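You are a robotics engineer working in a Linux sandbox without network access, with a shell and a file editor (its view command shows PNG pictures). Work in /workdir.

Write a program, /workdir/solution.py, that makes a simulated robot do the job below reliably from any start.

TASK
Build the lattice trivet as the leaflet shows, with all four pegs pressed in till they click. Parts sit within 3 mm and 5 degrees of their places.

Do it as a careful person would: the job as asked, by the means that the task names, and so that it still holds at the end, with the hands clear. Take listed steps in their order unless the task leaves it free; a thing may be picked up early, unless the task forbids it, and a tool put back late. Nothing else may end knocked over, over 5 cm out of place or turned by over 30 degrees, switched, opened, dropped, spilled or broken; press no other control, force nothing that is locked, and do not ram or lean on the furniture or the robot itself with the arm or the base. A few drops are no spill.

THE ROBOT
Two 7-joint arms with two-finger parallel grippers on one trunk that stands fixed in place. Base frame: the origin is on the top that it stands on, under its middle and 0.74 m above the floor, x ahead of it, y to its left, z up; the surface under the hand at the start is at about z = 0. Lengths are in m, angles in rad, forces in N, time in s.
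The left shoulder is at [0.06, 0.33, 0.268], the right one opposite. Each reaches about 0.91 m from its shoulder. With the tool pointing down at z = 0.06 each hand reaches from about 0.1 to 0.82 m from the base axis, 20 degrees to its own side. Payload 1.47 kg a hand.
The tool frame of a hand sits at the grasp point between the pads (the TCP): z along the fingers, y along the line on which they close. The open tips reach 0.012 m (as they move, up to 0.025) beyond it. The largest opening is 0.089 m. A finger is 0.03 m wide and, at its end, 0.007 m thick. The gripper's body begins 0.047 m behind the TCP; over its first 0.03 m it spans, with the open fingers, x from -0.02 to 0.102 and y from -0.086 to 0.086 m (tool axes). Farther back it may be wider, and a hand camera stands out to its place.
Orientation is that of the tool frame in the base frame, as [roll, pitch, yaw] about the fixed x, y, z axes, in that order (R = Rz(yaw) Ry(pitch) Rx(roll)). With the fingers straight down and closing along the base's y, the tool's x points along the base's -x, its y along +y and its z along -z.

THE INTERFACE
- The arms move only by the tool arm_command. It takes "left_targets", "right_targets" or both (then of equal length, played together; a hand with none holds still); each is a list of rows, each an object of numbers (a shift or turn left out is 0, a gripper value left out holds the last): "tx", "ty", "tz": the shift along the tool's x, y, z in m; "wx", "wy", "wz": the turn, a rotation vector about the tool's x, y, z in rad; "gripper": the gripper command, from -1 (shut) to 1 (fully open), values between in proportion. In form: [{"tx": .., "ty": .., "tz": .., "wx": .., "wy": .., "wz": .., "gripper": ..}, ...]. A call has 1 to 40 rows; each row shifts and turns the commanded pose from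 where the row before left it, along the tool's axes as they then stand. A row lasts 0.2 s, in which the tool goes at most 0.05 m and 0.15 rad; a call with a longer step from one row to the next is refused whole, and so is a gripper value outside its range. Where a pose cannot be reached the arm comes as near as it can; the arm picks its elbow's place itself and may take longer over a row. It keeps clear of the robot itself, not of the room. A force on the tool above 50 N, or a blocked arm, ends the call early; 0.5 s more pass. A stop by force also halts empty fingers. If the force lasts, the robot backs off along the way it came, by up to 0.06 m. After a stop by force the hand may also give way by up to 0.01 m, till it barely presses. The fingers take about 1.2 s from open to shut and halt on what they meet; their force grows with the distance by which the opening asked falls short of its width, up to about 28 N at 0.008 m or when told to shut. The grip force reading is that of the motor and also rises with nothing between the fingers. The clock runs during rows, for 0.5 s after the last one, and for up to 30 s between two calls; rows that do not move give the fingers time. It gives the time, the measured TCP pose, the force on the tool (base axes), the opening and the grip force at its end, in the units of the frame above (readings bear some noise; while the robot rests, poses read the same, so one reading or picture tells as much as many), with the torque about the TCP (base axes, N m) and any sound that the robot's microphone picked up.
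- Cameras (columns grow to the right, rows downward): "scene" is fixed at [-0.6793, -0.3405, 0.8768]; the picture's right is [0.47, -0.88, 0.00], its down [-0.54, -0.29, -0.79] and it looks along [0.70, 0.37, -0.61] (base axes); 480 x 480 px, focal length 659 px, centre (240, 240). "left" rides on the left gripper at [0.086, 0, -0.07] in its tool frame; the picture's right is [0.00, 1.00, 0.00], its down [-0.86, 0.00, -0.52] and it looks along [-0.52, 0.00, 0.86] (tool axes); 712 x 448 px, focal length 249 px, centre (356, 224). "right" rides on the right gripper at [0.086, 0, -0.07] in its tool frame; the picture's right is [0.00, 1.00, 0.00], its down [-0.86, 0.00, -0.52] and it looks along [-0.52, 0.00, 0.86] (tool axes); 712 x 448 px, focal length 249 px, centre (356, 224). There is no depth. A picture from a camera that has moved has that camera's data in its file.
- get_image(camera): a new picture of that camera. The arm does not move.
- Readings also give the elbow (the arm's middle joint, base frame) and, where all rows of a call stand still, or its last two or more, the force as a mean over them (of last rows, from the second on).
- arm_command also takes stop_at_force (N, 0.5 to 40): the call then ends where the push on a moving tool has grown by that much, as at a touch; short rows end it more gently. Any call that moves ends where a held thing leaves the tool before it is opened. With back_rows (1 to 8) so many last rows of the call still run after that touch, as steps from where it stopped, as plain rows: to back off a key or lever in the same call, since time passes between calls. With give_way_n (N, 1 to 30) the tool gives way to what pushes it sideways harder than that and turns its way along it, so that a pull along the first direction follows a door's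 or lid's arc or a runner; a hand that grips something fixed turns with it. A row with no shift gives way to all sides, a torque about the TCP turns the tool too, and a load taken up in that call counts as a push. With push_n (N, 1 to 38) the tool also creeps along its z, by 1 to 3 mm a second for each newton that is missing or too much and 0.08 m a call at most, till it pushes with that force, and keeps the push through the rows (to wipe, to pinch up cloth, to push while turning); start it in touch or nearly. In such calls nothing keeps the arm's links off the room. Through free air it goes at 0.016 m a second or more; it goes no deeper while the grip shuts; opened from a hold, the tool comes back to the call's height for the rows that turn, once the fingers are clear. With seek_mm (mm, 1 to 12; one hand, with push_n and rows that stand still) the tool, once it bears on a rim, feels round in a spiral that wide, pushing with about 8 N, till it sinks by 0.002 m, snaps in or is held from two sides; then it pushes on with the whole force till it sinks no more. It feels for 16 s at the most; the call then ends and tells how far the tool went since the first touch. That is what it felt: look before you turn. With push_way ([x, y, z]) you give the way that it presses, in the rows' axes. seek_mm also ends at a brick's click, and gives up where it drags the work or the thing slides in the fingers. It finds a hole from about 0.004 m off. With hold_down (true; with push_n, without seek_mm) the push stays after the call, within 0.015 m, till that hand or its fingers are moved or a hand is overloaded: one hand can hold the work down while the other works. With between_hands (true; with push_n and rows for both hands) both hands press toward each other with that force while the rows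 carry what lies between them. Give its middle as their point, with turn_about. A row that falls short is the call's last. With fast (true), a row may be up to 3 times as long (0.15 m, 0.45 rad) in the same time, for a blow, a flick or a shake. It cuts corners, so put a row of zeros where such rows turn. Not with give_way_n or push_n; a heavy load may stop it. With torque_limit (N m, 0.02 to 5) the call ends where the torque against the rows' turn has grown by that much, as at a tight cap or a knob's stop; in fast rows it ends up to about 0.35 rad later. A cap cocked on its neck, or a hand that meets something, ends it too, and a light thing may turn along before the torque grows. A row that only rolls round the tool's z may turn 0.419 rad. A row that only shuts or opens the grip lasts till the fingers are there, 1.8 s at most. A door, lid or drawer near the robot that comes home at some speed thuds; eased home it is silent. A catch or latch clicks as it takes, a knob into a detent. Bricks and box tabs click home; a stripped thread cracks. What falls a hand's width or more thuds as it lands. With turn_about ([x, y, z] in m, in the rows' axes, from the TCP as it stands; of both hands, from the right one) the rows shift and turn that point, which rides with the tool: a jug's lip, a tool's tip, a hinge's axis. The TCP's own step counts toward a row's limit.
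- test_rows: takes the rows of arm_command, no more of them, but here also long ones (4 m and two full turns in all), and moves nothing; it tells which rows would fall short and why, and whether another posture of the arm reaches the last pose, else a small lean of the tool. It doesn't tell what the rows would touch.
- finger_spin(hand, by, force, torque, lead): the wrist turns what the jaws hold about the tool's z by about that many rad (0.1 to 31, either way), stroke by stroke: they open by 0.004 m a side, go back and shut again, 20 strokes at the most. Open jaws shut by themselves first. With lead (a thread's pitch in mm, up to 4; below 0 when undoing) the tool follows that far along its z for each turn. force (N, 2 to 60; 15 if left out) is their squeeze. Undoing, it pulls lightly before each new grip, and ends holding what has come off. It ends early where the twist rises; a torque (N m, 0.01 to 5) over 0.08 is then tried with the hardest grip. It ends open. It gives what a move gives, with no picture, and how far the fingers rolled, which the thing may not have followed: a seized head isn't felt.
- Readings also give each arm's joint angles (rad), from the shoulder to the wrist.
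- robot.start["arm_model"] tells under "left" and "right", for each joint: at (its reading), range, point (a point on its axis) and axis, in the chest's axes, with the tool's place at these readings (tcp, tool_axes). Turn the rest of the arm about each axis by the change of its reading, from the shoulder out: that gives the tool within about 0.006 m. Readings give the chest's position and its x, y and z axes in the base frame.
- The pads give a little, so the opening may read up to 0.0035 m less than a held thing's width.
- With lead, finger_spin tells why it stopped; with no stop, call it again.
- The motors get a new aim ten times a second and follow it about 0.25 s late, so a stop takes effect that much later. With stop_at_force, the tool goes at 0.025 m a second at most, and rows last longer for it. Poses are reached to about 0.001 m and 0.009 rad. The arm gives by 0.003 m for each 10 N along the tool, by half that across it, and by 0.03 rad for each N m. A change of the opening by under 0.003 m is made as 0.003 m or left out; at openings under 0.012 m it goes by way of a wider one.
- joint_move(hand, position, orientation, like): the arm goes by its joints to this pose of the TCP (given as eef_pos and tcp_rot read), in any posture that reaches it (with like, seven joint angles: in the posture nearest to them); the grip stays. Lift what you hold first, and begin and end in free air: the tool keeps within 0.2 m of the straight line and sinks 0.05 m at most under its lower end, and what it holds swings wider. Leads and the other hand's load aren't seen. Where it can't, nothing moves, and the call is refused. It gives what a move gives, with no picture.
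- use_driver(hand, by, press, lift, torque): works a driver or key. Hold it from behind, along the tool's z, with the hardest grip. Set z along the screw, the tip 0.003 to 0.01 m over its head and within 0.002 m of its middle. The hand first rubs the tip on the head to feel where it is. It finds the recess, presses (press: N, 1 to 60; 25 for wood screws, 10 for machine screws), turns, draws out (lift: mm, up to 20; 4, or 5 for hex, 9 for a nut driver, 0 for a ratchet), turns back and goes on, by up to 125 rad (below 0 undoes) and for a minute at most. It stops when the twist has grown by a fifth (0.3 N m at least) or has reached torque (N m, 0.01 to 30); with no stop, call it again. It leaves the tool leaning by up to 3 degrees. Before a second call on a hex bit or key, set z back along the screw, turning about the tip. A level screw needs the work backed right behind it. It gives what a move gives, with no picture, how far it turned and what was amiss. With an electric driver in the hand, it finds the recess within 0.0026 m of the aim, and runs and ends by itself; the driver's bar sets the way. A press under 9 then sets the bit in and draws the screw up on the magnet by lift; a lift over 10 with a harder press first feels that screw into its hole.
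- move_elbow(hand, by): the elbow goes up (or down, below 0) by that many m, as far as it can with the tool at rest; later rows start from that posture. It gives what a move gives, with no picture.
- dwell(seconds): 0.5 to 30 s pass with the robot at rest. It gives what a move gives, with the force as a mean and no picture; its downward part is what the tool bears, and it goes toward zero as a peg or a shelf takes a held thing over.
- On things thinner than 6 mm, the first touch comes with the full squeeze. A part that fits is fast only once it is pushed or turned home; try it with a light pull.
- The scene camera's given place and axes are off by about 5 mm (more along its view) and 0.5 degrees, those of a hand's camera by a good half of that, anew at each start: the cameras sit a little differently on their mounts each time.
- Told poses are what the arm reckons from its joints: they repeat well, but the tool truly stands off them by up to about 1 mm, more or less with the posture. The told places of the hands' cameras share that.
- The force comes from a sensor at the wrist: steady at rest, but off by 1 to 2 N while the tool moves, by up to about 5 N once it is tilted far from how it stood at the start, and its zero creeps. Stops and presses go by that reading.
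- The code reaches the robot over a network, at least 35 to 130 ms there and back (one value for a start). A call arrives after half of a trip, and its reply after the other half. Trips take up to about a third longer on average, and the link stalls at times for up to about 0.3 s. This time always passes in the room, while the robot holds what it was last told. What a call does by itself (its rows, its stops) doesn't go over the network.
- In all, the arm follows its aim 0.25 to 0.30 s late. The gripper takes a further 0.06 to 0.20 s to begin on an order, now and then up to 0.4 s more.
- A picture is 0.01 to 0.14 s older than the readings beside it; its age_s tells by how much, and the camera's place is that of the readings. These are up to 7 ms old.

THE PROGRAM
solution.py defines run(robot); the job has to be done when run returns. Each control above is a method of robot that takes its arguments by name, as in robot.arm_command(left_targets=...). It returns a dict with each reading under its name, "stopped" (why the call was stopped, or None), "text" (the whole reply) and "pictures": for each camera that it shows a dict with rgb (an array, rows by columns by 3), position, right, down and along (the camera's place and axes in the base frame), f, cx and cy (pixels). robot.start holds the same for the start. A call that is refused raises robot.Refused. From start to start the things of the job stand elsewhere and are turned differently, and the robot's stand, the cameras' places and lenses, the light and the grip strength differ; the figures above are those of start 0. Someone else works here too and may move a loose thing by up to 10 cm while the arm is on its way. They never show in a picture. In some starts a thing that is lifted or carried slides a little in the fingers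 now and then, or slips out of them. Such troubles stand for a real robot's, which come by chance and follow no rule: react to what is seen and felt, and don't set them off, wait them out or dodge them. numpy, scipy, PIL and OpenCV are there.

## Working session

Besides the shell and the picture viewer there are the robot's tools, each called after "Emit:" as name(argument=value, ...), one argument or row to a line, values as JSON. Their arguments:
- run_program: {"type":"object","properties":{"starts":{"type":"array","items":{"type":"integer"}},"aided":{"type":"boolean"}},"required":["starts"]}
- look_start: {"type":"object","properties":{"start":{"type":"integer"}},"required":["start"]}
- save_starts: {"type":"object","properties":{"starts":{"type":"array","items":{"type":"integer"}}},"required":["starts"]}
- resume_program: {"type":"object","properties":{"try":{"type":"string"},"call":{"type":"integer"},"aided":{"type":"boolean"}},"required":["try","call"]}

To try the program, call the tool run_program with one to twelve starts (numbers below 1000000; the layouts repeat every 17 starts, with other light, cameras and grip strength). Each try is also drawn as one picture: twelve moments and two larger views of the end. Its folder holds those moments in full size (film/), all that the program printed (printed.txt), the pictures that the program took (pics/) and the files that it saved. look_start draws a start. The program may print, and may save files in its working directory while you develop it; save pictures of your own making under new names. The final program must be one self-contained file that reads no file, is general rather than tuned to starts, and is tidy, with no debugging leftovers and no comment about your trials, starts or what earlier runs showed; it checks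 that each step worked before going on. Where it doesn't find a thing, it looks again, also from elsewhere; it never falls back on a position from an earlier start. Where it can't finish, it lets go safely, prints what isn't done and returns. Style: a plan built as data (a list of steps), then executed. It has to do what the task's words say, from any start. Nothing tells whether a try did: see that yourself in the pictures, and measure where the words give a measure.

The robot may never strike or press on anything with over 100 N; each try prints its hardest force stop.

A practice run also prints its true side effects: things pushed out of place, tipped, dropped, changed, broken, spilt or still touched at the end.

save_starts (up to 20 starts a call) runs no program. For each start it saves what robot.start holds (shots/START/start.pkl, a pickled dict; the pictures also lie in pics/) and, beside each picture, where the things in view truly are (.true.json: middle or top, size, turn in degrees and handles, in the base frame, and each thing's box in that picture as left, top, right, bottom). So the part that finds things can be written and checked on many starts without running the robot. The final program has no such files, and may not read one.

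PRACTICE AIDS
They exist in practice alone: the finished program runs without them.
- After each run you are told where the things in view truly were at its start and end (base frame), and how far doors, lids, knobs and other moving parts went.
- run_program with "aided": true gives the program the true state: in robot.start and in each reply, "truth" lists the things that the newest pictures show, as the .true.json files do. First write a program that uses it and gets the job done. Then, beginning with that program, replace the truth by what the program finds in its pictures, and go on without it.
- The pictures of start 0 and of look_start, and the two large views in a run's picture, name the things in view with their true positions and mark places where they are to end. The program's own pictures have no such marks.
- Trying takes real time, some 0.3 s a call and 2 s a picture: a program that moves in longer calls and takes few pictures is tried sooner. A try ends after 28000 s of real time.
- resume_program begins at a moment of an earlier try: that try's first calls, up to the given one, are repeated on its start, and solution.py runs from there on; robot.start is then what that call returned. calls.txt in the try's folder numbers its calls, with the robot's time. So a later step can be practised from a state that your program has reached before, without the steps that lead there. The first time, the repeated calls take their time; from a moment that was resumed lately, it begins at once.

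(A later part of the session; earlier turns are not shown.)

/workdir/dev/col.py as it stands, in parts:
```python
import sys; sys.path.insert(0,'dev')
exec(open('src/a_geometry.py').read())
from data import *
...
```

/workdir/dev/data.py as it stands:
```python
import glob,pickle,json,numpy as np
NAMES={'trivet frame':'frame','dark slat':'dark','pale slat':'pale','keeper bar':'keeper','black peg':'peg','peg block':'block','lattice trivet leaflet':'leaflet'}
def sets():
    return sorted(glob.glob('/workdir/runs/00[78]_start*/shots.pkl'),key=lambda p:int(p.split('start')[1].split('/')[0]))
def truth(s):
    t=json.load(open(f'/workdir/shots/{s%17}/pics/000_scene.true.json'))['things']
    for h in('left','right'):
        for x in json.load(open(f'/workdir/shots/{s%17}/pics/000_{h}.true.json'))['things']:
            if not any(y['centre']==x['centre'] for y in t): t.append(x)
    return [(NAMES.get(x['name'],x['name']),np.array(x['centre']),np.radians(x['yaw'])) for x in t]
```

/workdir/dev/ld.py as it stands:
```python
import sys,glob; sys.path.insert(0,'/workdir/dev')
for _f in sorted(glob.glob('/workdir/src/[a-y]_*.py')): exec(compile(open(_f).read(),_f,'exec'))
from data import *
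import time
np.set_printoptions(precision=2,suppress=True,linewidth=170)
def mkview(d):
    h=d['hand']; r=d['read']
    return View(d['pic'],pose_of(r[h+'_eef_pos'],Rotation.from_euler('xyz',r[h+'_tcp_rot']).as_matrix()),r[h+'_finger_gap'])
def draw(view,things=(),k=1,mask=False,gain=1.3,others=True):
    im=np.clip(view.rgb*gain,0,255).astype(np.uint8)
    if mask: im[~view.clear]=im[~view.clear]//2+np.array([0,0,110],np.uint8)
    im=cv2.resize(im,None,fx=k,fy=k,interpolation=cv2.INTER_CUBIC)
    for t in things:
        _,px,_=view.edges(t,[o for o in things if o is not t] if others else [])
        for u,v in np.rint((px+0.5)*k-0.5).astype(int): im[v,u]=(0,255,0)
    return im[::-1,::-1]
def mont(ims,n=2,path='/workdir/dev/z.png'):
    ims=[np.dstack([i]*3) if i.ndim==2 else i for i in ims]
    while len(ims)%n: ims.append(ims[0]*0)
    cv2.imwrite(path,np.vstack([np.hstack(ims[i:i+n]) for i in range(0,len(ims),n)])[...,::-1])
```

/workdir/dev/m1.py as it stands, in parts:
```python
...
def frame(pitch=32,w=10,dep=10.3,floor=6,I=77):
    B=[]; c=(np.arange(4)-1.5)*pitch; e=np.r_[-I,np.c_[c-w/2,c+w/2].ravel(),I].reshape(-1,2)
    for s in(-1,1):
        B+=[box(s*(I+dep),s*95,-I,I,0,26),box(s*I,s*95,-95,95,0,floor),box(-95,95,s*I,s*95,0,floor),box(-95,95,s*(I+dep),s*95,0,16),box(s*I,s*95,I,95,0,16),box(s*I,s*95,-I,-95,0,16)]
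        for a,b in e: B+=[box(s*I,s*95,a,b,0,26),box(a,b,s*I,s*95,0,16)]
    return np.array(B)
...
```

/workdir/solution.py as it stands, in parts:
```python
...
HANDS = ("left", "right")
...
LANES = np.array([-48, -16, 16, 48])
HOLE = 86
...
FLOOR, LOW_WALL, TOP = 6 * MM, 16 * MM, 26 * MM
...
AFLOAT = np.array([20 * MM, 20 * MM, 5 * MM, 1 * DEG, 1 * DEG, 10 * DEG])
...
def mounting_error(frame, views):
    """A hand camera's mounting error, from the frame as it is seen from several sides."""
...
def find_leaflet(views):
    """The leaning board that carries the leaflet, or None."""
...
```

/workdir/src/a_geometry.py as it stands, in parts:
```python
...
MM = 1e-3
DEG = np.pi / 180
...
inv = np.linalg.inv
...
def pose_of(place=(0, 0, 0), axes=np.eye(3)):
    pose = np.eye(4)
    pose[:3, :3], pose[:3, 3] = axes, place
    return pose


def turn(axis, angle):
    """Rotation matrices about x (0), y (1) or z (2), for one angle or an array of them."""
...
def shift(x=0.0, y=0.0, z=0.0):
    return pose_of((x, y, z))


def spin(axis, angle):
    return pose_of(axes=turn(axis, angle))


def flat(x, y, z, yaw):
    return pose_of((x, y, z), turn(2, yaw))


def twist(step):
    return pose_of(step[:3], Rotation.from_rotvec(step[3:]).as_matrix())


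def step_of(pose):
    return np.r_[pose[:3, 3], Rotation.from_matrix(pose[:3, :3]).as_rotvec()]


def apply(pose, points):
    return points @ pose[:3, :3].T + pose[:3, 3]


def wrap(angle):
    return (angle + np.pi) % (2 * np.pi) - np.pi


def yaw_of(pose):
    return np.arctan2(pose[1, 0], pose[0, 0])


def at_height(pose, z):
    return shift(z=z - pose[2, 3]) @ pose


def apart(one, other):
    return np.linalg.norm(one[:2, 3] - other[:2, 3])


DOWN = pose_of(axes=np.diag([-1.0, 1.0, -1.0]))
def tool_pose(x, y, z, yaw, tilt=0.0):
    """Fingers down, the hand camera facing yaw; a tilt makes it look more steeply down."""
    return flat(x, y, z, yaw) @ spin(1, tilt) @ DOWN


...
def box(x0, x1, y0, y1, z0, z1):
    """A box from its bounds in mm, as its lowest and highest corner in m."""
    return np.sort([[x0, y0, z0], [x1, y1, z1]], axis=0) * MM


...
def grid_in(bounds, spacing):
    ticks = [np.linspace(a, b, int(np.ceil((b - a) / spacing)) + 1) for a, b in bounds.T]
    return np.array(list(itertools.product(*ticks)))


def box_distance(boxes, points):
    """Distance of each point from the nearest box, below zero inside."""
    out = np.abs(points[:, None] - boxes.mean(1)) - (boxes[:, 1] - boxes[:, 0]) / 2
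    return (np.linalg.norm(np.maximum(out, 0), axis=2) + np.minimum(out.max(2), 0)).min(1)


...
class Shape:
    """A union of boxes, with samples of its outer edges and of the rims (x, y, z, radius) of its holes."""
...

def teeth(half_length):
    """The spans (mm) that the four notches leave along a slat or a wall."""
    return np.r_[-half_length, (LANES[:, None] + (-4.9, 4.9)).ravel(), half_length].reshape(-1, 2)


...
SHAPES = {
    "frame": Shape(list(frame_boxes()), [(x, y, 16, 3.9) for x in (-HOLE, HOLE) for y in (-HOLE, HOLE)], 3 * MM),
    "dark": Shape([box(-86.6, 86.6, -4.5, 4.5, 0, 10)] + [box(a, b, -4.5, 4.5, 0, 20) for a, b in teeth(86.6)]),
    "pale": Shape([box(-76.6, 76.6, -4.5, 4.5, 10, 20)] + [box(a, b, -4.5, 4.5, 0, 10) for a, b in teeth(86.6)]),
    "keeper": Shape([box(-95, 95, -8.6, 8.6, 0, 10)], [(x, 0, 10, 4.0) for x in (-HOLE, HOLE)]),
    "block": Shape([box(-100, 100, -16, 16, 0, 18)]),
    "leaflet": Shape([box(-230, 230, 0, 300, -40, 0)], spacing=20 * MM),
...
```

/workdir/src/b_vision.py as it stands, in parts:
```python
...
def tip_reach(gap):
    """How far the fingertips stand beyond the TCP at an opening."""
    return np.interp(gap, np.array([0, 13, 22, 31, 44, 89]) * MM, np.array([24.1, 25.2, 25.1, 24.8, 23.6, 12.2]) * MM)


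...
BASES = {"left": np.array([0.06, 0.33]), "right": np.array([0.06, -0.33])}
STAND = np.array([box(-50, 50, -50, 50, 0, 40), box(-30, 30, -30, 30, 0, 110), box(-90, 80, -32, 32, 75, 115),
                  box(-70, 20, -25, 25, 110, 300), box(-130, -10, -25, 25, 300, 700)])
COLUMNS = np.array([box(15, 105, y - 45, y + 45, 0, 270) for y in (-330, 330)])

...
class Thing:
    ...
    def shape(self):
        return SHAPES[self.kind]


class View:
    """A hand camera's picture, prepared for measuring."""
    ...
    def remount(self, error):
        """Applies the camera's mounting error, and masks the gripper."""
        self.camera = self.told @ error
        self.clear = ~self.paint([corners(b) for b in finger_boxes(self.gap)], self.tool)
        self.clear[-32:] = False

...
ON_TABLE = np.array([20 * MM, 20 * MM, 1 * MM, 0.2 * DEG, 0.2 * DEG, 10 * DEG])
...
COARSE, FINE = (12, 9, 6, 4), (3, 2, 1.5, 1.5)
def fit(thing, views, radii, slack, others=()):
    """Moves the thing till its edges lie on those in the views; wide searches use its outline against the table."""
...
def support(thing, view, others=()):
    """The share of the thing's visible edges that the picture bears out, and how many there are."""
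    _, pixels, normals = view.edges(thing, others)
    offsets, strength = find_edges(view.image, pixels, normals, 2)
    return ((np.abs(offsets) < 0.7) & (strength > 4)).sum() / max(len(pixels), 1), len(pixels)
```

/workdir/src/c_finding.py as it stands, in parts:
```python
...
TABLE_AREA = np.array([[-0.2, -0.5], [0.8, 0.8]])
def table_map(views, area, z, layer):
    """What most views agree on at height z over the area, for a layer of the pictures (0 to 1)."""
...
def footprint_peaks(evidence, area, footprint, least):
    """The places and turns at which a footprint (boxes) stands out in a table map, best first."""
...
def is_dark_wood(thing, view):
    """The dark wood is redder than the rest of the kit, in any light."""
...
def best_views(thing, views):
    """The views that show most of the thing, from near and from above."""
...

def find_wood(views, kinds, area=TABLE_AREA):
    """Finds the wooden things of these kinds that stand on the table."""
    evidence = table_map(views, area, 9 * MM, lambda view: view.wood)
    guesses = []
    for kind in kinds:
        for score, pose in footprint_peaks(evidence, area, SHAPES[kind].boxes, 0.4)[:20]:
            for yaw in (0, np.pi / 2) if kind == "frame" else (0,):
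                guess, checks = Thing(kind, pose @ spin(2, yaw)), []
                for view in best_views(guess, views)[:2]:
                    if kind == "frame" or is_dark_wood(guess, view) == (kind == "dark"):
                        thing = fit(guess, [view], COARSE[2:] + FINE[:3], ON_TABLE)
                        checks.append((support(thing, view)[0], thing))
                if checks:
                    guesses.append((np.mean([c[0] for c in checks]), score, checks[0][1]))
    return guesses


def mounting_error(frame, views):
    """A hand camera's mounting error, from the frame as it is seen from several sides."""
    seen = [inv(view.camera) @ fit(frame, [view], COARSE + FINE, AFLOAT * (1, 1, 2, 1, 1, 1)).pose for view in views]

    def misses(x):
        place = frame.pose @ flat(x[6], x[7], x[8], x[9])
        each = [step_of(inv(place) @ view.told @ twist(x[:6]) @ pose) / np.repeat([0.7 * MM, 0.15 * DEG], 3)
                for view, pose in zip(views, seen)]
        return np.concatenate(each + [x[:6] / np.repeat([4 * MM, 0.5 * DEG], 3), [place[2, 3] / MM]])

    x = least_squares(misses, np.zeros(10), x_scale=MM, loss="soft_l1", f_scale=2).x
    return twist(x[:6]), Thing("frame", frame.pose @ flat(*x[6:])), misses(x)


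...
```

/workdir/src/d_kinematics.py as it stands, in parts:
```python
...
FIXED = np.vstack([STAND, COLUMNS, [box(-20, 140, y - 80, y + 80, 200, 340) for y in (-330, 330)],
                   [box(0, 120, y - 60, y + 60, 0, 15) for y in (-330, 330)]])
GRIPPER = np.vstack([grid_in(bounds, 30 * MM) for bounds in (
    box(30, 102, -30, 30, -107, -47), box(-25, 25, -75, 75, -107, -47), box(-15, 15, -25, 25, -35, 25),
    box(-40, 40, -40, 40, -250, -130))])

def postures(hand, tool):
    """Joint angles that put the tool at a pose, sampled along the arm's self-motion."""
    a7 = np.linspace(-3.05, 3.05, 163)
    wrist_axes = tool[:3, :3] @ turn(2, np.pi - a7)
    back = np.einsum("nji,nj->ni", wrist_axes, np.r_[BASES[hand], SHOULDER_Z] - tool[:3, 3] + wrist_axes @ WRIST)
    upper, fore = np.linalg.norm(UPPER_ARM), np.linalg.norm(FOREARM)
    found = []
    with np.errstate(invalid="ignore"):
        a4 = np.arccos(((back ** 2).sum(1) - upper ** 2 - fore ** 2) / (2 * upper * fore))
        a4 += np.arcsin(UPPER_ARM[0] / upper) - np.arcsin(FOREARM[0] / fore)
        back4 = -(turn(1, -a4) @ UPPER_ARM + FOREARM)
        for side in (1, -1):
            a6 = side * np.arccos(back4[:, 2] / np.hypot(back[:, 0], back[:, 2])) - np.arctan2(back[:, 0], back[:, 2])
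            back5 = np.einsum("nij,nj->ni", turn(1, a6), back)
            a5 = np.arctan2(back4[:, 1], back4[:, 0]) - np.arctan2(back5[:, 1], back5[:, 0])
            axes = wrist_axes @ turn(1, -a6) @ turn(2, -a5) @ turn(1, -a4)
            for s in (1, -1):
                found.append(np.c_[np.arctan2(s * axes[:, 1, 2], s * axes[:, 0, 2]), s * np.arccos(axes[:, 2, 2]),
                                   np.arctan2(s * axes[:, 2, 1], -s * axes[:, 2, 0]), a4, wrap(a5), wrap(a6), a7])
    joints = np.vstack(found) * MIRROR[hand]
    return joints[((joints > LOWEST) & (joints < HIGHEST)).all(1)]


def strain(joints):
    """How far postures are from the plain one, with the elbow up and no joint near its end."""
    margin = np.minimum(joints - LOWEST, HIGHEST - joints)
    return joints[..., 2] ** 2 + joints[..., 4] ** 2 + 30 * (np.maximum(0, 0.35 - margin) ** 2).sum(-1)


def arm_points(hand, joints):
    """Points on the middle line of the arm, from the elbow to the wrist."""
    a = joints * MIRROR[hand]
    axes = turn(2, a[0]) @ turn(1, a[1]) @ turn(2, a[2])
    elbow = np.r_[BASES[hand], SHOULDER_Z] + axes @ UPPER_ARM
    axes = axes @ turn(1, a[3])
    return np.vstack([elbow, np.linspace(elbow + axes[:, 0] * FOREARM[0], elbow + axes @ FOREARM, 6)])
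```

View /workdir/dev/z.png

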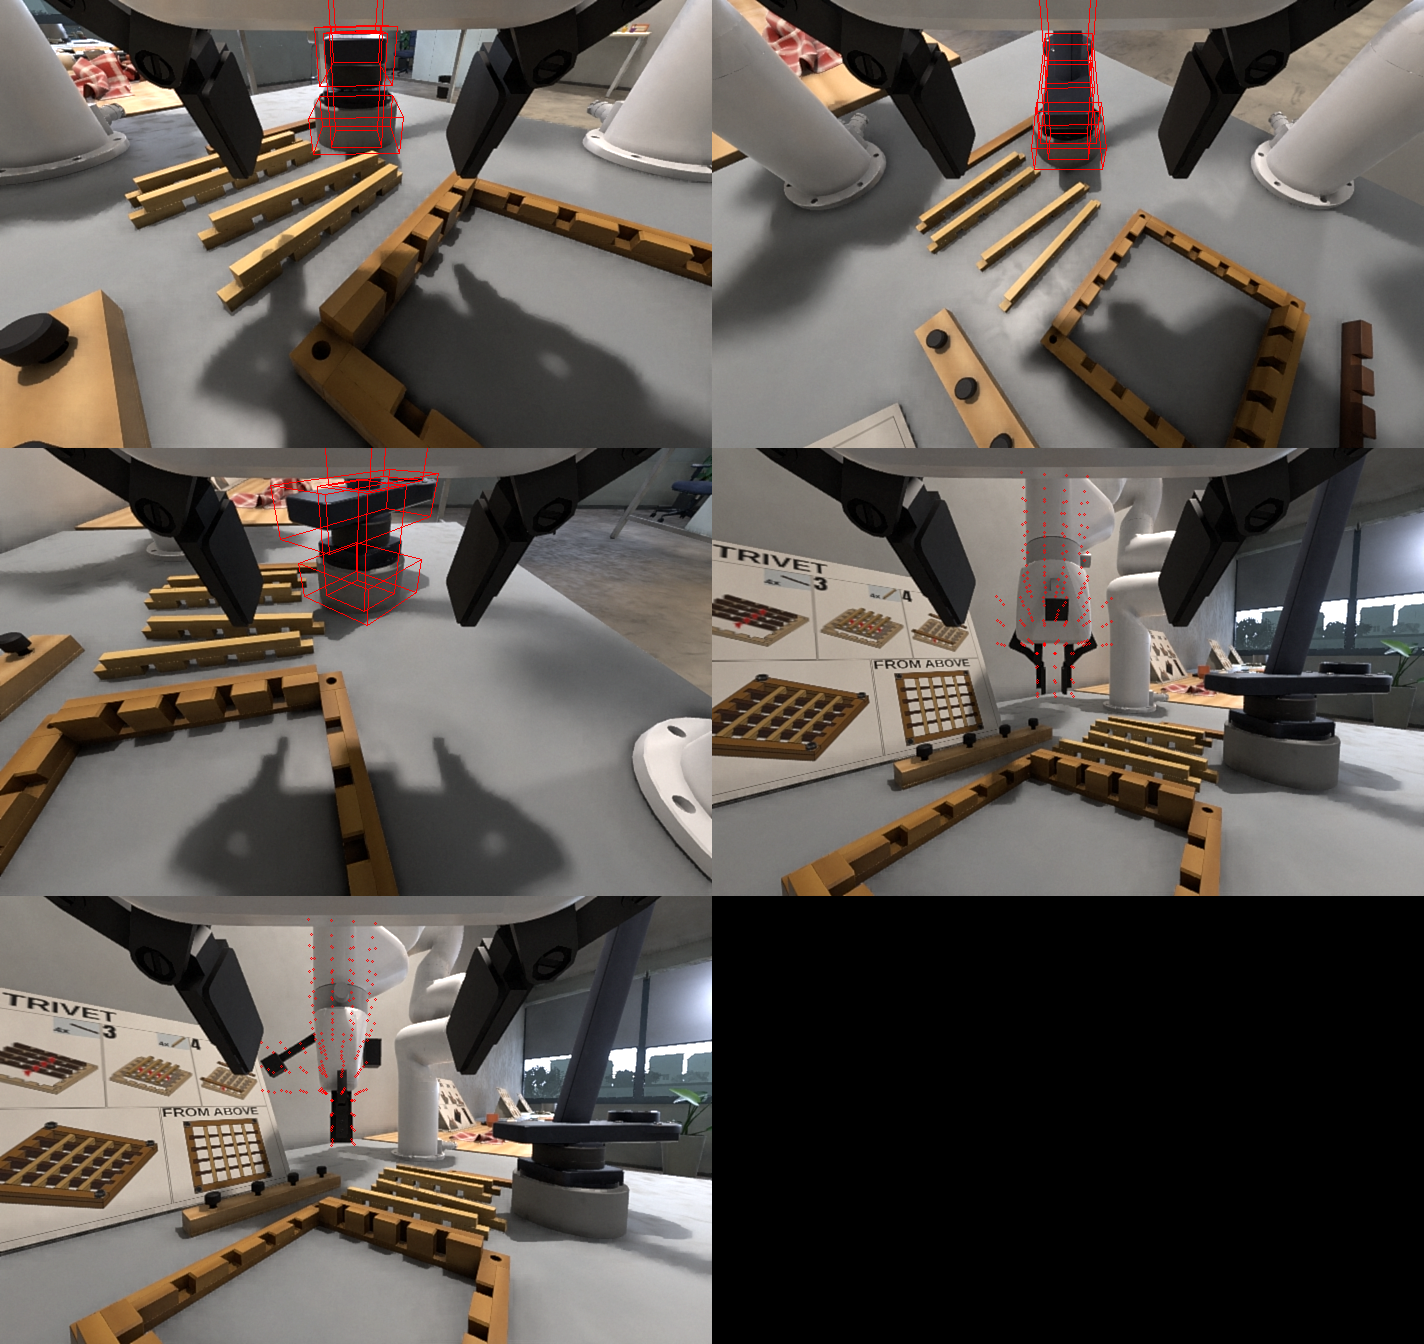

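```bash
cd /workdir && python - <<'E'
s=open('src/b_vision.py').read()
a=s.index('STAND = np.array'); b=s.index('COLUMNS =')
s=s[:a]+'''STAND = np.array([box(-50, 50, -25, 25, 0, 45), box(-25, 25, -50, 50, 0, 45), box(-40, 40, -40, 40, 0, 65),
                  box(-30, 30, -30, 30, 0, 110), box(-90, 80, -24, 24, 88, 115), box(-90, 30, -36, 36, 88, 115),
                  box(-60, 20, -22, 22, 110, 300), box(-130, -10, -22, 22, 300, 700)])
'''+s[b:]
open('src/b_vision.py','w').write(s)

s=open('src/d_kinematics.py').read()
a=s.index('GRIPPER = ')
b=s.index('def postures')
s=s[:a]+'''GRIPPER = np.vstack([grid_in(bounds, 35 * MM) for bounds in (
    box(40, 102, -17, 17, -100, -65), box(-25, 25, -55, 55, -130, -30), box(-48, -48, -15, 15, -115, -80),
    box(-15, 15, -25, 25, -10, 25), box(-35, 35, -35, 35, -250, -160))])


'''+s[b:]
s+='''

def follow(hand, poses):
    """The postures that take the tool along the poses from the plainest one at the first, and what they cost."""
    track, cost = [], 0.0
    for pose in poses:
        joints = postures(hand, pose)
        if len(joints) == 0:
            return None, np.inf
        change = ((joints - track[-1]) ** 2).sum(1) if track else np.zeros(len(joints))
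        best = (change + 0.05 * strain(joints)).argmin()
        track.append(joints[best])
        cost += 20 * (change[best] > 1.5)
    room = box_distance(FIXED, np.vstack([arm_points(hand, joints) for joints in track])).min() - 0.045
    return track, cost + 0.5 * strain(np.array(track)).max() + crowding(room)


def crowding(room):
    return 40 * max(0.0, 0.04 - room) + 300 * max(0.0, 0.012 - room)


def between(poses, step, swing):
    """Poses along the straight legs from each pose to the next, without the first."""
    out = []
    for one, two in zip(poses, poses[1:]):
        leg = step_of(inv(one) @ two)
        count = max(1, int(np.ceil(max(np.linalg.norm(leg[:3]) / step, np.linalg.norm(leg[3:]) / swing) - 1e-3)))
        out += [one @ twist(leg * (i + 1) / count) for i in range(count)]
    return out


def room_along(poses, points, leaflet):
    """How near points that ride with the tool come to the robot's stand and to the leaflet."""
    poses = np.array(poses)
    swept = (points @ poses[:, :3, :3].transpose(0, 2, 1) + poses[:, None, :3, 3]).reshape(-1, 3)
    near = FIXED[((FIXED[:, 0] < swept.max(0) + 0.05) & (FIXED[:, 1] > swept.min(0) - 0.05)).all(1)]
    room = box_distance(near, swept).min() if len(near) else 1.0
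    if leaflet:
        room = min(room, box_distance(leaflet.shape.boxes, apply(inv(leaflet.pose), swept)).min() - 5 * MM)
    return room


def routes(start, goal, points, leaflet, lowest=0.0):
    """Ways (cost, poses) between two poses of a tool that points down: level legs, the turn on one of them."""
    short = wrap(yaw_of(goal) - yaw_of(start))
    heights = {max(lowest, z) for z in (start[2, 3], goal[2, 3])}
    found = []
    for z, swing in itertools.product(heights, (short, short - 2 * np.pi * np.sign(short))):
        one, two = at_height(start, z), at_height(goal, z)
        sides = [shift(*(0.12 * turn(2, k * np.pi / 4)[:, 0])) for k in range(8)]
        ways = []
        for first, last in [(one, two)] + [(side @ one, two) for side in sides] + [(one, side @ two) for side in sides]:
            middle = pose_of((first[:3, 3] + last[:3, 3]) / 2, turn(2, swing / 2) @ first[:3, :3])
            poses = [start, one, first, middle, last, two, goal]
            room = room_along([start] + between(poses, 0.05, 0.35), points, leaflet)
            length = sum(apart(a, b) for a, b in zip(poses, poses[1:]))
            ways.append((crowding(room) + length + 0.15 * abs(swing), poses[1:]))
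            if len(ways) == 1 and room > 0.04:
                break
        found += sorted(ways, key=lambda way: way[0])[:2]
    return sorted(found, key=lambda way: way[0])
'''
open('src/d_kinematics.py','w').write(s)

s=open('src/a_geometry.py').read()
s=s.replace('''def teeth(half_length):''','''class Turned(Shape):
    """A stack of cylinders (radius, bottom, top in mm) about the z axis."""

    def __init__(self, drums):
        super().__init__([box(-0.7 * r, 0.7 * r, -0.7 * r, 0.7 * r, low, high) for r, low, high in drums])
        self.drums = np.array(drums) * MM
        self.bounds = np.array([self.hulls()[0][0]] * 2)
        self.bounds = np.array([np.vstack(self.hulls()).min(0), np.vstack(self.hulls()).max(0)])
        self.size = self.bounds[1] - self.bounds[0]

    def hulls(self):
        ring = turn(2, np.arange(24) * np.pi / 12)[:, :, 0]
        return [np.vstack([r * ring + (0, 0, z) for z in (low, high)]) for r, low, high in self.drums]

    def edges(self, eye):
        facing = np.arctan2(eye[1], eye[0])
        points, tangents = [], []
        for r, low, high in self.drums:
            ring = turn(2, facing + np.arange(32) * np.pi / 16)
            for z in (low, high):
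                points.append(r * ring[:, :, 0] + (0, 0, z))
                tangents.append(ring[:, :, 1])
            for side in np.array([-1, 1]) * np.arccos(min(1.0, r / np.hypot(*eye[:2]))):
                heights = np.arange(low + 0.5 * MM, high, MM)[:, None]
                points.append(r * turn(2, facing + side)[:, 0] + heights * (0, 0, 1))
                tangents.append(np.tile([0.0, 0, 1], (len(heights), 1)))
        points, tangents = np.vstack(points), np.vstack(tangents)
        ray = (eye - points) / np.linalg.norm(eye - points, axis=1, keepdims=True)
        way = points[:, None] + np.geomspace(0.5 * MM, 30 * MM, 20)[:, None] * ray[:, None]
        seen = np.ones(len(points), bool)
        for r, low, high in self.drums - (0.03 * MM, 0, 0):
            seen &= ~((np.hypot(way[..., 0], way[..., 1]) < r) & (way[..., 2] > low) & (way[..., 2] < high)).any(1)
        return points[seen], tangents[seen]


def teeth(half_length):''').replace("        self.bounds = np.array([self.hulls()[0][0]] * 2)\n","")
s=s.replace('''    "block": Shape(''','''    "peg": Turned([(3.5, 0, 18), (8, 18, 30)]),
    "block": Shape(''')
open('src/a_geometry.py','w').write(s)

s=open('src/c_finding.py').read()
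a=s.index('def find_wood'); b=s.index('def mounting_error')
s=s[:a]+'''def locate(guess, view, others=()):
    """Fits a roughly known wooden thing in a view; gives the fit's support and the thing."""
    best = (0.0, guess)
    for slide in (0, -16 * MM, 16 * MM):
        thing = fit(Thing(guess.kind, guess.pose @ shift(slide)), [view], COARSE[1:] + FINE, ON_TABLE, others)
        share, count = support(thing, view, others)
        best = max(best, (share * (count > 60), thing), key=lambda found: found[0])
        if guess.kind == "frame":
            break
    return best


def overlaps(one, other):
    """Whether two things would share a good part of their room."""
    points = apply(inv(other.pose) @ one.pose, grid_in(one.shape.bounds, 10 * MM))
    return (box_distance(other.shape.bounds[None], points) < 3 * MM).mean() > 0.12


def find_wood(views, wanted, known=(), area=TABLE_AREA):
    """Finds wooden things on the table, up to the wanted number of each kind, beside the known ones."""
    evidence = table_map(views, area, 9 * MM, lambda view: view.wood)
    guesses = []
    for kind in wanted:
        for score, pose in footprint_peaks(evidence, area, SHAPES[kind].boxes, 0.4)[:24]:
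            for yaw in (0, np.pi / 2) if kind == "frame" else (0,):
                guess = Thing(kind, pose @ spin(2, yaw))
                if any(overlaps(guess, thing) for thing in known):
                    continue
                checks = [locate(guess, view, known) for view in best_views(guess, views)[:2]
                          if kind == "frame" or is_dark_wood(guess, view) == (kind == "dark")]
                if checks:
                    share, thing = max(checks, key=lambda check: check[0])
                    guesses.append((share + 0.3 * score, thing))
    found = []
    for merit, thing in sorted(guesses, key=lambda guess: -guess[0]):
        if merit > 0.76 and sum(other.kind == thing.kind for other in found) < wanted[thing.kind] \\
                and not any(overlaps(thing, other) for other in [*known, *found]):
            found.append(thing)
    return found


'''+s[b:]
s=s.replace("return twist(x[:6]), Thing(\"frame\", frame.pose @ flat(*x[6:])), misses(x)","return twist(x[:6])")
open('src/c_finding.py','w').write(s)
E
cat > src/e_arm.py <<'E'


# ---------------------------------------------------------------- driving an arm

HIGH, LOW = 0.36, 0.08
PARK = {"left": tool_pose(0.25, 0.58, HIGH, 200 * DEG), "right": tool_pose(0.3, -0.36, HIGH, 150 * DEG)}
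PLAY = np.repeat([0.6 * MM, 0.3 * DEG], 3)


class Trouble(Exception):
    """A step did not go as planned."""


class Arm:
    """One arm. Rows are steps from the commanded pose, so that pose (the aim) is kept track of."""

    def __init__(self, robot, hand):
        self.robot, self.hand, self.mount = robot, hand, np.eye(4)
        self.read(robot.start)
        self.aim = self.pose

    def read(self, reply):
        turned = Rotation.from_euler("xyz", reply[self.hand + "_tcp_rot"]).as_matrix()
        self.pose = pose_of(reply[self.hand + "_eef_pos"], turned)
        self.gap = reply[self.hand + "_finger_gap"]
        self.force = np.array(reply[self.hand + "_wrist_force"])
        self.stopped, self.text = reply.get("stopped"), reply.get("text", "")

    @property
    def tips(self):
        """The height of the fingertips."""
        return apply(self.pose, np.array([0, 0, tip_reach(self.gap)]))[2]

    def rows(self, path):
        steps = [step_of(inv(one) @ two) for one, two in zip([self.aim] + path, path)]
        return [dict(zip(("tx", "ty", "tz", "wx", "wy", "wz"), map(float, step))) for step in steps]

    def send(self, rows, **options):
        self.read(self.robot.arm_command(**{self.hand + "_targets": rows}, **options))

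    def legs(self, poses):
        """The aim and the poses, without repeats."""
        poses = [self.aim, *poses]
        return poses[:1] + [two for one, two in zip(poses, poses[1:]) if not np.allclose(one, two, atol=2e-5)]

    def can(self, poses):
        """Whether the arm can follow these poses from its present posture."""
        for step in (0.05, 0.1, 0.2, 0.4):
            rows = self.rows(between(self.legs(poses), step, 8 * step))
            if len(rows) <= 40:
                try:
                    return not rows or "every row is in reach" in self.robot.test_rows(**{self.hand + "_targets": rows})
                except self.robot.Refused:
                    break
        return False

    def play(self, poses, step, swing, **options):
        """Runs through the poses; False where the robot stopped on the way."""
        path = between(self.legs(poses), step, swing)
        for first in range(0, len(path), 40):
            part = path[first:first + 40]
            self.send(self.rows(part), **options)
            if self.stopped:
                fine = between([self.aim] + part, 0.2 * MM if step < 0.01 else 2 * MM, 0.002)
                self.aim = min(fine, key=lambda pose: np.linalg.norm(step_of(inv(pose) @ self.pose) / PLAY))
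                return False
            self.aim = part[-1]
        return True

    def move(self, *poses, step=0.04):
        """Goes through the poses in free air and ends on the last one."""
        for _ in range(3):
            done = self.play(poses, step, 0.14)
            off = step_of(inv(self.aim) @ self.pose)
            excess = off - off.clip(-PLAY, PLAY)
            self.aim = self.aim @ twist(off if (np.abs(off) > 4 * PLAY).any() else excess)
            if not done:
                raise Trouble(f"the {self.hand} arm was stopped: {self.stopped}")
            if (np.abs(excess) < 0.2 * PLAY).all():
                return
            poses = poses[-1:]
        if (np.abs(off) > 5 * PLAY).any():
            raise Trouble(f"the {self.hand} arm fell short")

    def feel(self, *poses, force=3.0, step=2 * MM):
        """Goes slowly through the poses; True where it touched something on the way."""
        return not self.play(poses, step, 0.4 * DEG, stop_at_force=force)

    def rise(self, height):
        self.move(shift(z=height) @ self.aim)

    def grip(self, gap):
        self.send([{"gripper": float(np.clip(gap / 0.0444 - 1, -1, 1))}])

    def jump(self, pose, like):
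        """Goes by the joints to a pose in free air; False where the robot finds no way."""
        turned = Rotation.from_matrix(pose[:3, :3]).as_euler("xyz")
        try:
            self.read(self.robot.joint_move(hand=self.hand, position=pose[:3, 3].tolist(),
                                            orientation=turned.tolist(), like=like.tolist()))
        except self.robot.Refused:
            return False
        self.aim = self.pose
        return not self.stopped

    def look(self):
        view = View(self.robot.get_image(camera=self.hand)["pictures"][self.hand], self.pose, self.gap)
        view.hand = self.hand
        view.remount(self.mount)
        return view

    def open_air(self, pose):
        """A pose high above this one, moved out from the arm's base and the robot's post."""
        place = pose[:2, 3]
        for centre, radius in ((np.zeros(2), 0.22), (BASES[self.hand], 0.28)):
            place = centre + (place - centre) * max(1.0, radius / np.linalg.norm(place - centre))
        return tool_pose(*place, HIGH, yaw_of(pose @ DOWN))

    def drive(self, goal, leaflet, then=()):
        """Goes empty-handed to the goal by rows, on a way after which the further poses are in reach."""
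        for cost, poses in routes(self.aim, goal, GRIPPER, leaflet, LOW)[:5]:
            if cost < UNSAFE and self.can([*poses, *then]):
                self.move(*poses)
                return True
        return False

    def travel(self, goal, leaflet, then=()):
        """As drive, changing the arm's posture high above the table where that is needed."""
        if self.drive(goal, leaflet, then):
            return True
        stage = goal if goal[2, 3] > HIGH - 0.02 else self.open_air(goal)
        track, _ = follow(self.hand, [goal] + between([goal, at_height(stage, goal[2, 3]), stage], 0.04, 0.3))
        if track is None or not (self.pose[2, 3] > HIGH - 0.02 or self.drive(self.open_air(self.aim), leaflet)):
            return False
        return self.jump(stage, track[-1]) and self.drive(goal, leaflet, then)
E
sed -i 's/^def crowding(room):/UNSAFE = 6.0\n\n\ndef crowding(room):/' src/d_kinematics.py
```

```text
(no output)
```

```bash
cd /workdir && cat > src/f_job.py <<'E'


# ---------------------------------------------------------------- the job

VIEWPOINTS = {"left": [(0.38, 0.42, 180, 20), (0.38, 0.31, 180, 20), (0.30, 0.12, 150, 20)],
              "right": [(0.27, -0.19, 180, 20), (0.27, -0.08, 180, 20), (0.21, -0.04, 240, 0)]}
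KIT = {"dark": 4, "pale": 4, "keeper": 2, "block": 1}
# How far the fingertips reach down a part's sides. They must stay above the lattice, whose cells are too small.
GRIP_DEPTH = {"dark": 13 * MM, "pale": 6 * MM, "keeper": 5 * MM, "peg": 9 * MM}
GRIP_OFFSETS = {0: 0.0, -32 * MM: 0.4, -62 * MM: 0.9, 32 * MM: 1.3, 62 * MM: 2.0}
CARRY = 45 * MM
IN_HAND = np.array([1 * MM, 2 * MM, 0.5 * MM, 0.3 * DEG, 0.4 * DEG, 1.5 * DEG])
IN_FRAME = np.array([3 * MM, 3 * MM, 5 * MM, 1 * DEG, 3 * DEG, 3 * DEG])


@dataclass
class Carry:
    """A way to bring a part to its slot: the part and the slot are turned so that the grip suits both."""
    arm: Arm
    source: Thing
    part: Thing
    slot: np.ndarray
    grip: np.ndarray
    way: list


class Job:
    def __init__(self, robot):
        self.arms = {hand: Arm(robot, hand) for hand in HANDS}
        self.frame = self.leaflet = None
        self.views, self.loose, self.placed = [], [], []

    # ------------------------------------------------------------ looking

    def built(self):
        """The frame and what sits in it, in the base frame."""
        return [self.frame] + [Thing(part.kind, self.frame.pose @ part.pose) for part in self.placed]

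    def take_turn(self, arm):
        """Parks the other arm, out of this one's way."""
        for other in self.arms.values():
            if other is not arm and not np.allclose(other.aim, PARK[other.hand], atol=0.02):
                if not other.travel(PARK[other.hand], self.leaflet):
                    raise Trouble(f"the {other.hand} arm cannot make room")

    def overview(self, arm, swing=0.0):
        self.take_turn(arm)
        return [arm.look() for x, y, yaw, tilt in VIEWPOINTS[arm.hand]
                if arm.travel(tool_pose(x, y, HIGH, yaw * DEG + swing, tilt * DEG), self.leaflet)]

    def see_frame(self, view, in_hand=()):
        share, frame = locate(self.frame, view, [*self.built()[1:], *in_hand])
        if share < 0.6:
            raise Trouble("the frame is not where it was")
        self.frame = frame

    def raise_hands(self):
        for arm in self.arms.values():
            arm.move(at_height(arm.aim, HIGH))
            arm.grip(22 * MM)

    def find_frame(self):
        for swing, arm in itertools.product((0, 0.7, -0.7), self.arms.values()):
            self.views += self.overview(arm, swing)
            self.leaflet = self.leaflet or find_leaflet(self.views)
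            for self.frame in find_wood(self.views, {"frame": 1}):
                return
        raise Trouble("the frame is not to be seen")

    def calibrate(self, hand):
        """Measures the camera's mounting on the frame, and its height by touching the table inside it."""
        arm, views = self.arms[hand], []
        self.take_turn(arm)
        x, y = self.frame.pose[:2, 3]
        home = np.arctan2(*(BASES[hand] - (x, y))[::-1])
        for swing in (-80, 80, 0):
            if arm.travel(tool_pose(x, y, 0.14, home + swing * DEG), self.leaflet):
                views.append(arm.look())
                self.see_frame(views[-1])
        if len(views) < 2:
            raise Trouble(f"the {hand} hand cannot look at the frame")
        arm.mount = mounting_error(self.frame, views)
        views[-1].remount(arm.mount)
        self.frame = fit(self.frame, views[-1:], COARSE[2:] + FINE, AFLOAT)
        arm.move(at_height(arm.aim, tip_reach(arm.gap) + 12 * MM))
        touched = arm.feel(shift(z=-20 * MM) @ arm.aim, force=2.0)
        error = arm.tips - self.frame.pose[2, 3]
        note("touch", hand, touched, error, arm.force, step_of(arm.mount) * 1e3)
        arm.move(at_height(arm.aim, 0.14))
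        if not touched or abs(error) > 5 * MM:
            raise Trouble("the table is not felt where it is seen")
        arm.mount = inv(views[-1].told) @ shift(z=error) @ views[-1].camera
        self.views += views
        for view in self.views:
            view.remount(self.arms[view.hand].mount)

    def find_parts(self):
        self.views += self.overview(self.arms["right"])
        self.leaflet = find_leaflet(self.views) or self.leaflet
        self.loose = find_wood(self.views, KIT, self.built())
        for block in [thing for thing in self.loose if thing.kind == "block"]:
            self.loose += [Thing("peg", block.pose @ shift(x * MM, 0, 4 * MM)) for x in (-75, -25, 25, 75)]
        note("found", [(t.kind, *np.round(t.pose[:2, 3], 3)) for t in self.loose], self.leaflet is not None)

    # ------------------------------------------------------------ fetching

    def carries(self, kind, slot):
        """Ways to bring one of the loose parts of this kind to the slot, the easiest first."""
        shape = SHAPES[kind]
        turns = np.arange(0, 360, 60 if kind == "peg" else 180) * DEG
        offsets = {0: 0.0} if kind == "peg" else GRIP_OFFSETS
        height = shape.size[2] - GRIP_DEPTH[kind] + tip_reach(shape.size[1])
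        source = min((thing for thing in self.loose if thing.kind == kind), key=lambda t: apart(t.pose, self.frame.pose))
        found = []
        for offset, one, two in itertools.product(offsets, turns, turns):
            grip = shift(offset, 0, height) @ DOWN
            part, seat = Thing(kind, source.pose @ spin(2, one)), slot @ spin(2, two)
            points = np.vstack([GRIPPER, apply(inv(grip), grid_in(shape.bounds, 50 * MM))])
            ends = [part.pose @ grip, self.frame.pose @ seat @ grip]
            room = room_along(ends, GRIPPER, self.leaflet)
            start, goal = (at_height(end, CARRY + height) for end in ends)
            if room < 0:
                continue
            for cost, way in routes(start, goal, points, self.leaflet)[:3]:
                for arm in self.arms.values():
                    effort = follow(arm.hand, ends[:1] + between([ends[0], *way, ends[1]], 0.08, 0.5))[1]
                    effort += cost + crowding(room) + offsets[offset] + apart(arm.pose, start) + arm.pose[2, 3]
                    found.append((effort, Carry(arm, source, part, seat, grip, way)))
        found.sort(key=lambda entry: entry[0])
        note("plan", kind, [(round(e, 1), c.arm.hand[0], round(c.grip[0, 3] * 1e3)) for e, c in found[:4]])
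        return [carry for effort, carry in found[:14] if effort < 3 * UNSAFE]

    def reach_part(self, kind, slot):
        """Brings a hand over a part that it can carry to the slot."""
        for carry in self.carries(kind, slot):
            arm = carry.arm
            self.take_turn(arm)
            further = [carry.part.pose @ carry.grip, *carry.way, self.frame.pose @ carry.slot @ carry.grip]
            if arm.travel(carry.way[0], self.leaflet, further):
                return carry
            note("cannot", arm.hand)
        raise Trouble("no hand can carry the part")

    def pick(self, carry):
        """Takes the part and lifts it; gives its pose in the tool's frame."""
        arm, shape = carry.arm, carry.part.shape
        width = shape.size[1]
        arm.grip(width + 14 * MM)
        view = arm.look()
        if carry.part.kind == "peg":
            block = [thing for thing in self.loose if thing.kind == "block"][0]
            share, seen = locate(block, view, [thing for thing in self.loose if thing.kind == "peg"])
            part = Thing("peg", seen.pose @ inv(block.pose) @ carry.part.pose)
            part = fit(part, [view], FINE, ON_TABLE * (0.1, 0.1, 0.3, 1, 1, 0.01), [seen])
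            share = support(part, view, [seen])[0]
        else:
            share, part = locate(carry.part, view)
            part = fit(part, [view], FINE[1:], AFLOAT * (1, 1, 1, 0.2, 0.2, 1))
        note("see", part.kind, share, step_of(inv(carry.part.pose) @ part.pose) * 1e3, part.pose[2, 3] * 1e3)
        if share < 0.55:
            raise Trouble("the part is not where it was")
        tool = flat(*part.pose[:3, 3], yaw_of(part.pose)) @ carry.grip
        arm.move(at_height(tool, arm.aim[2, 3]), shift(z=GRIP_DEPTH[part.kind] + 6 * MM) @ tool)
        if arm.feel(tool, force=4.0, step=4 * MM):
            arm.rise(CARRY)
            raise Trouble("the fingers met something beside the part")
        held = inv(arm.pose) @ part.pose
        held = shift(y=-held[1, 3]) @ held
        arm.grip(0)
        note("grip", arm.gap * 1e3, step_of(inv(tool) @ arm.pose) * 1e3)
        if abs(arm.gap - width) > 4 * MM:
            raise Trouble("the fingers did not close on the part")
        self.loose = [thing for thing in self.loose if thing is not carry.source]
        arm.move(at_height(arm.aim, carry.way[0][2, 3]), step=0.015)
        return self.see_held(arm, arm.look(), part.kind, held)

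    def see_held(self, arm, view, kind, held):
        part = fit(Thing(kind, arm.pose @ held), [view], FINE, IN_HAND)
        note("held", support(part, view), step_of(inv(arm.pose @ held) @ part.pose) * 1e3)
        return inv(arm.pose) @ part.pose

    # ------------------------------------------------------------ placing

    def line_up(self, carry, held, aim_at):
        """Brings the held part to a pose given relative to its slot, by sight; gives the tool's pose and the hold."""
        arm, kind = carry.arm, carry.part.kind
        for _ in range(2):
            view = arm.look()
            held = self.see_held(arm, view, kind, held)
            in_hand = [Thing(kind, arm.pose @ held)]
            before = self.frame.pose
            self.see_frame(view, in_hand)
            self.frame = fit(self.frame, [view], FINE[1:], AFLOAT * (1, 1, 1, 0.3, 0.3, 1), self.built()[1:] + in_hand)
            note("frame", support(self.frame, view, self.built()[1:] + in_hand), step_of(inv(before) @ self.frame.pose) * 1e3)
            tool = self.frame.pose @ carry.slot @ aim_at @ inv(held)
            arm.move(at_height(tool, arm.aim[2, 3]), tool, step=0.015)
        note("lined", step_of(inv(self.frame.pose @ carry.slot @ aim_at) @ arm.pose @ held) * 1e3)
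        return tool, held

    def lower_slat(self, carry, held):
        """Dips the near end into its pocket; levelling then slides it to the pocket's back, so the far end clears."""
        arm, kind = carry.arm, carry.part.kind
        rim, tilt = (TOP, 4 * DEG) if kind == "dark" else (LOW_WALL, 2.5 * DEG)
        level, held = self.line_up(carry, held, shift(-1.2 * MM, 0, TOP - FLOOR + 5 * MM))
        level = pose_of(np.r_[arm.pose[:2, 3], 0], level[:3, :3])
        near_end = apply(held, carry.part.shape.bounds[0] * (1, 0, 0))

        def dipped(angle, depth):
            tool = level @ spin(1, -angle)
            return shift(z=self.frame.pose[2, 3] + rim - depth - apply(tool, near_end)[2]) @ tool

        arm.move(dipped(tilt, -3 * MM), step=0.015)
        touched = arm.feel(dipped(tilt, 3 * MM), dipped(0, 3 * MM))
        note("entered", touched, arm.force, step_of(inv(self.frame.pose @ carry.slot) @ arm.pose @ held) * 1e3)
        if kind == "dark":
            touched = arm.feel(dipped(0, rim - FLOOR + 1 * MM))
            note("down", touched, arm.force, step_of(inv(self.frame.pose @ carry.slot) @ arm.pose @ held) * 1e3)
        self.see_held(arm, arm.look(), kind, held)

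    def lower_keeper(self, carry, held):
        """Comes down just outside the high walls' ends, then moves in against them."""
        arm = carry.arm
        outward = np.sign(carry.slot[1, 3] * carry.slot[1, 1])
        tool, held = self.line_up(carry, held, shift(0, outward * 1.3 * MM, 15 * MM))
        low = shift(z=self.frame.pose[2, 3] + TOP + 0.8 * MM - arm.tips) @ at_height(tool, arm.pose[2, 3])
        inward = -outward * 1.5 * MM * (self.frame.pose @ carry.slot)[:3, 1]
        touched = arm.feel(low, shift(*inward) @ low)
        note("entered", touched, arm.force, step_of(inv(self.frame.pose @ carry.slot) @ arm.pose @ held) * 1e3)

    def lower_peg(self, carry, held):
        arm = carry.arm
        tool, held = self.line_up(carry, held, shift(z=24 * MM))
        touched = arm.feel(shift(z=-24 * MM) @ tool, force=6)
        note("entered", touched, arm.force, step_of(inv(self.frame.pose @ carry.slot) @ arm.pose @ held) * 1e3, arm.text[:300])

    def press_home(self, carry):
        arm, shape = carry.arm, carry.part.shape
        seat = self.frame.pose @ carry.slot
        top = seat[2, 3] + shape.size[2]
        arm.grip(shape.size[1] + 8 * MM)
        arm.rise(top + 20 * MM - arm.tips)
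        arm.grip(0)
        if carry.part.kind == "peg":
            for force in (10, 20, 30, 40):
                touched = arm.feel(shift(z=top - 15 * MM - arm.tips) @ arm.aim, force=force)
                note("press", touched, (arm.tips - top) * 1e3, arm.force, arm.text[-200:])
        else:
            touched = arm.feel(shift(z=top - 5 * MM - arm.tips) @ arm.aim, force=6)
            note("press", touched, (arm.tips - top) * 1e3, arm.force)
        arm.move(at_height(arm.aim, LOW))
        arm.grip(22 * MM)
        view = arm.look()
        self.see_frame(view, [Thing(carry.part.kind, seat)])
        seat = self.frame.pose @ carry.slot
        part = fit(Thing(carry.part.kind, seat), [view], FINE, IN_FRAME, self.built())
        note("seated", support(part, view, self.built()), step_of(inv(seat) @ part.pose) * 1e3)
        self.placed.append(Thing(part.kind, carry.slot))

    def install(self, kind, slot):
        carry = self.reach_part(kind, slot)
        held = self.pick(carry)
        carry.arm.move(*carry.way[1:])
        {"keeper": self.lower_keeper, "peg": self.lower_peg}.get(kind, self.lower_slat)(carry, held)
        self.press_home(carry)


PLAN = [
    ("raise the hands", Job.raise_hands, ()),
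    ("find the frame", Job.find_frame, ()),
    *[(f"calibrate the {hand} hand", Job.calibrate, (hand,)) for hand in HANDS],
    ("find the parts", Job.find_parts, ()),
    *[(f"lay dark slat {i + 1}", Job.install, ("dark", flat(0, y * MM, FLOOR, 0))) for i, y in enumerate(LANES)],
    *[(f"lay pale slat {i + 1}", Job.install, ("pale", flat(x * MM, 0, FLOOR, np.pi / 2))) for i, x in enumerate(LANES)],
    *[(f"lay keeper {i + 1}", Job.install, ("keeper", flat(0, y * MM, LOW_WALL, 0))) for i, y in enumerate((-HOLE, HOLE))],
    *[(f"press in peg {i + 1}", Job.install, ("peg", flat(x * MM, y * MM, TOP - 18 * MM, 0)))
      for i, (y, x) in enumerate(itertools.product((-HOLE, HOLE), repeat=2))],
]


def run(robot):
    job = Job(robot)
    for name, action, arguments in PLAN:
        note("STEP", name)
        action(job, *arguments)
E
cat > src/z_dev.py <<'E'


# ---- development only
import pickle, time, traceback
np.set_printoptions(precision=2, suppress=True, linewidth=200, legacy='1.25')
_LOG, _VIEWS, _FITS = [], [], {}
def note(*a):
    _LOG.append(f"[{len(_VIEWS)}|{_CALLS[0]}] " + " ".join(f"{x:.4g}" if isinstance(x, float) else str(tuple(round(v, 2) for v in x)) if isinstance(x, tuple) else str(x) for x in a))
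_CALLS = [0]
class _Spy:
    def __init__(s, r): s._r = r; s.truth = None
    def __getattr__(s, k):
        f = getattr(s._r, k)
        if k in ('start', 'Refused'): return f
        def g(**kw):
            _CALLS[0] += 1
            r = f(**kw)
            if k == 'get_image': s.pic = r['pictures'][kw['camera']]; s.truth = r.get('truth')
            elif k != 'test_rows':
                x = {a: b for a, b in r.items() if not a.startswith(('left', 'right', 'chest')) and a not in ('time', 'stopped', 'text', 'pictures', 'truth')}
                if x or (r['stopped'] and 'stop_at_force' not in kw): note('   !', k, r['stopped'], x)
            elif 'every row is in reach' not in r: note('   test', r['text'][-170:])
            return r
        return g
_look, _fit, _run = Arm.look, fit, run
def _l(s):
    v = _look(s); v.n = len(_VIEWS)
    _VIEWS.append(dict(pic=s.robot.pic, truth=s.robot.truth, tool=s.pose, gap=s.gap, hand=s.hand, mount=s.mount)); return v
Arm.look = _l
def fit(thing, views, *a, **k):
    t = _fit(thing, views, *a, **k)
    for v in views: _FITS.setdefault(v.n, {})[t.kind] = (thing.pose, t.pose)
    return t
def run(robot):
    t0 = time.time()
    try: _run(_Spy(robot))
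    except Exception: note(traceback.format_exc()); print(traceback.format_exc()[-300:])
    open('log.txt', 'w').write("\n".join(_LOG) + "\n"); pickle.dump((_VIEWS, _FITS), open('views.pkl', 'wb'))
    print('real', round(time.time() - t0), 'views', len(_VIEWS))
E
cat > build.sh <<'E'
cd /workdir && cat src/[a-z]_*.py > solution.py && python -c "import ast;ast.parse(open('solution.py').read())"
E
cat >> dev/ld.py <<'E'
def note(*a): print(*a)
class Run:
    def __init__(s,d):
        d=sorted(glob.glob(f'/workdir/runs/{d}*'))[-1]; s.V,s.F=pickle.load(open(d+'/views.pkl','rb'))
    def view(s,i):
        d=s.V[i]; v=View(d['pic'],d['tool'],d['gap']); v.hand=d['hand']; v.remount(d['mount']); return v
    def things(s,i,k=1): return [Thing(a,b[k]) for a,b in s.F.get(i,{}).items()]
E
cat > dev/v.py <<'E'
from ld import *
R=Run(sys.argv[1]); ids=[int(a) for a in sys.argv[2].split(',')]
k=int(sys.argv[3]) if len(sys.argv)>3 else 1
ims=[draw(R.view(i),R.things(i) if len(sys.argv)<6 else (),k=k,gain=1.4) for i in ids]
if len(sys.argv)>4:
    x0,y0,x1,y1=[int(a)*k for a in sys.argv[4].split(',')]; ims=[i[y0:y1,x0:x1] for i in ims]
mont(ims,n=min(len(ims),max(1,1500//ims[0].shape[1])))
E
sh build.sh
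```

```text
(no output)
```

Emit:
run_program(
  starts=[0],
  aided=true,
)

```text
start 0: the program ran to its end; ended at 173 s after 129 calls; force stops 0; side effects: none; picture: runs/010_start0/film.png
truly, at the start (base frame, m): trivet frame middle [0.303, 0.162, 0.013], turned -138.0 degrees; dark slat middle [0.516, 0.17, 0.01], turned -47.0 degrees; pale slat middle [0.271, -0.001, 0.01], turned -49.0 degrees; dark slat middle [0.486, 0.256, 0.01], turned -50.0 degrees; pale slat middle [0.138, 0.049, 0.01], turned -45.0 degrees; dark slat middle [0.518, 0.296, 0.01], turned -47.0 degrees; pale slat middle [0.244, -0.115, 0.01], turned -37.0 degrees; dark slat middle [0.503, 0.383, 0.01], turned -54.0 degrees; pale slat middle [0.18, -0.13, 0.01], turned -33.0 degrees; keeper bar middle [0.54, 0.444, 0.005], turned -44.0 degrees; keeper bar middle [0.081, -0.166, 0.005], turned -68.0 degrees; black peg middle [0.46, 0.095, 0.019], turned -142.0 degrees; black peg middle [0.421, 0.065, 0.019], turned -142.0 degrees; black peg middle [0.382, 0.034, 0.019], turned -142.0 degrees; black peg middle [0.342, 0.003, 0.019], turned -142.0 degrees; lattice trivet leaflet middle [0.553, -0.078, 0.133], turned -135.0 degrees
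truly, at the end (base frame, m): trivet frame middle [0.304, 0.162, 0.013], turned -137.0 degrees; dark slat middle [0.315, 0.15, 0.025], turned -137.0 degrees; pale slat middle [0.271, -0.001, 0.01], turned -49.0 degrees; dark slat middle [0.337, 0.126, 0.016], turned -137.0 degrees; pale slat middle [0.138, 0.049, 0.01], turned -45.0 degrees; dark slat middle [0.525, 0.289, 0.01], turned -61.0 degrees; pale slat middle [0.244, -0.115, 0.01], turned -37.0 degrees; dark slat middle [0.503, 0.383, 0.01], turned -54.0 degrees; pale slat middle [0.18, -0.13, 0.01], turned -33.0 degrees; keeper bar middle [0.54, 0.444, 0.005], turned -44.0 degrees; keeper bar middle [0.081, -0.166, 0.005], turned -68.0 degrees; black peg middle [0.46, 0.095, 0.019], turned -142.0 degrees; black peg middle [0.421, 0.065, 0.019], turned -142.0 degrees; black peg middle [0.382, 0.034, 0.019], turned -142.0 degrees; black peg middle [0.342, 0.003, 0.019], turned -142.0 degrees; peg block middle [0.401, 0.049, 0.009], turned -142.0 degrees
^^^^^^^^^^^^^^^^^^^^^^^^^^^^^^^^^^^^^^^^
  File "solution.py", line 720, in move
    raise Trouble(f"the {self.hand} arm was stopped: {self.stopped}")
<run_path>.Trouble: the left arm was stopped: stopped in row 1 (left hand): the held thing left the tool; the commanded pose is now the measured one

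real 126 views 25
```

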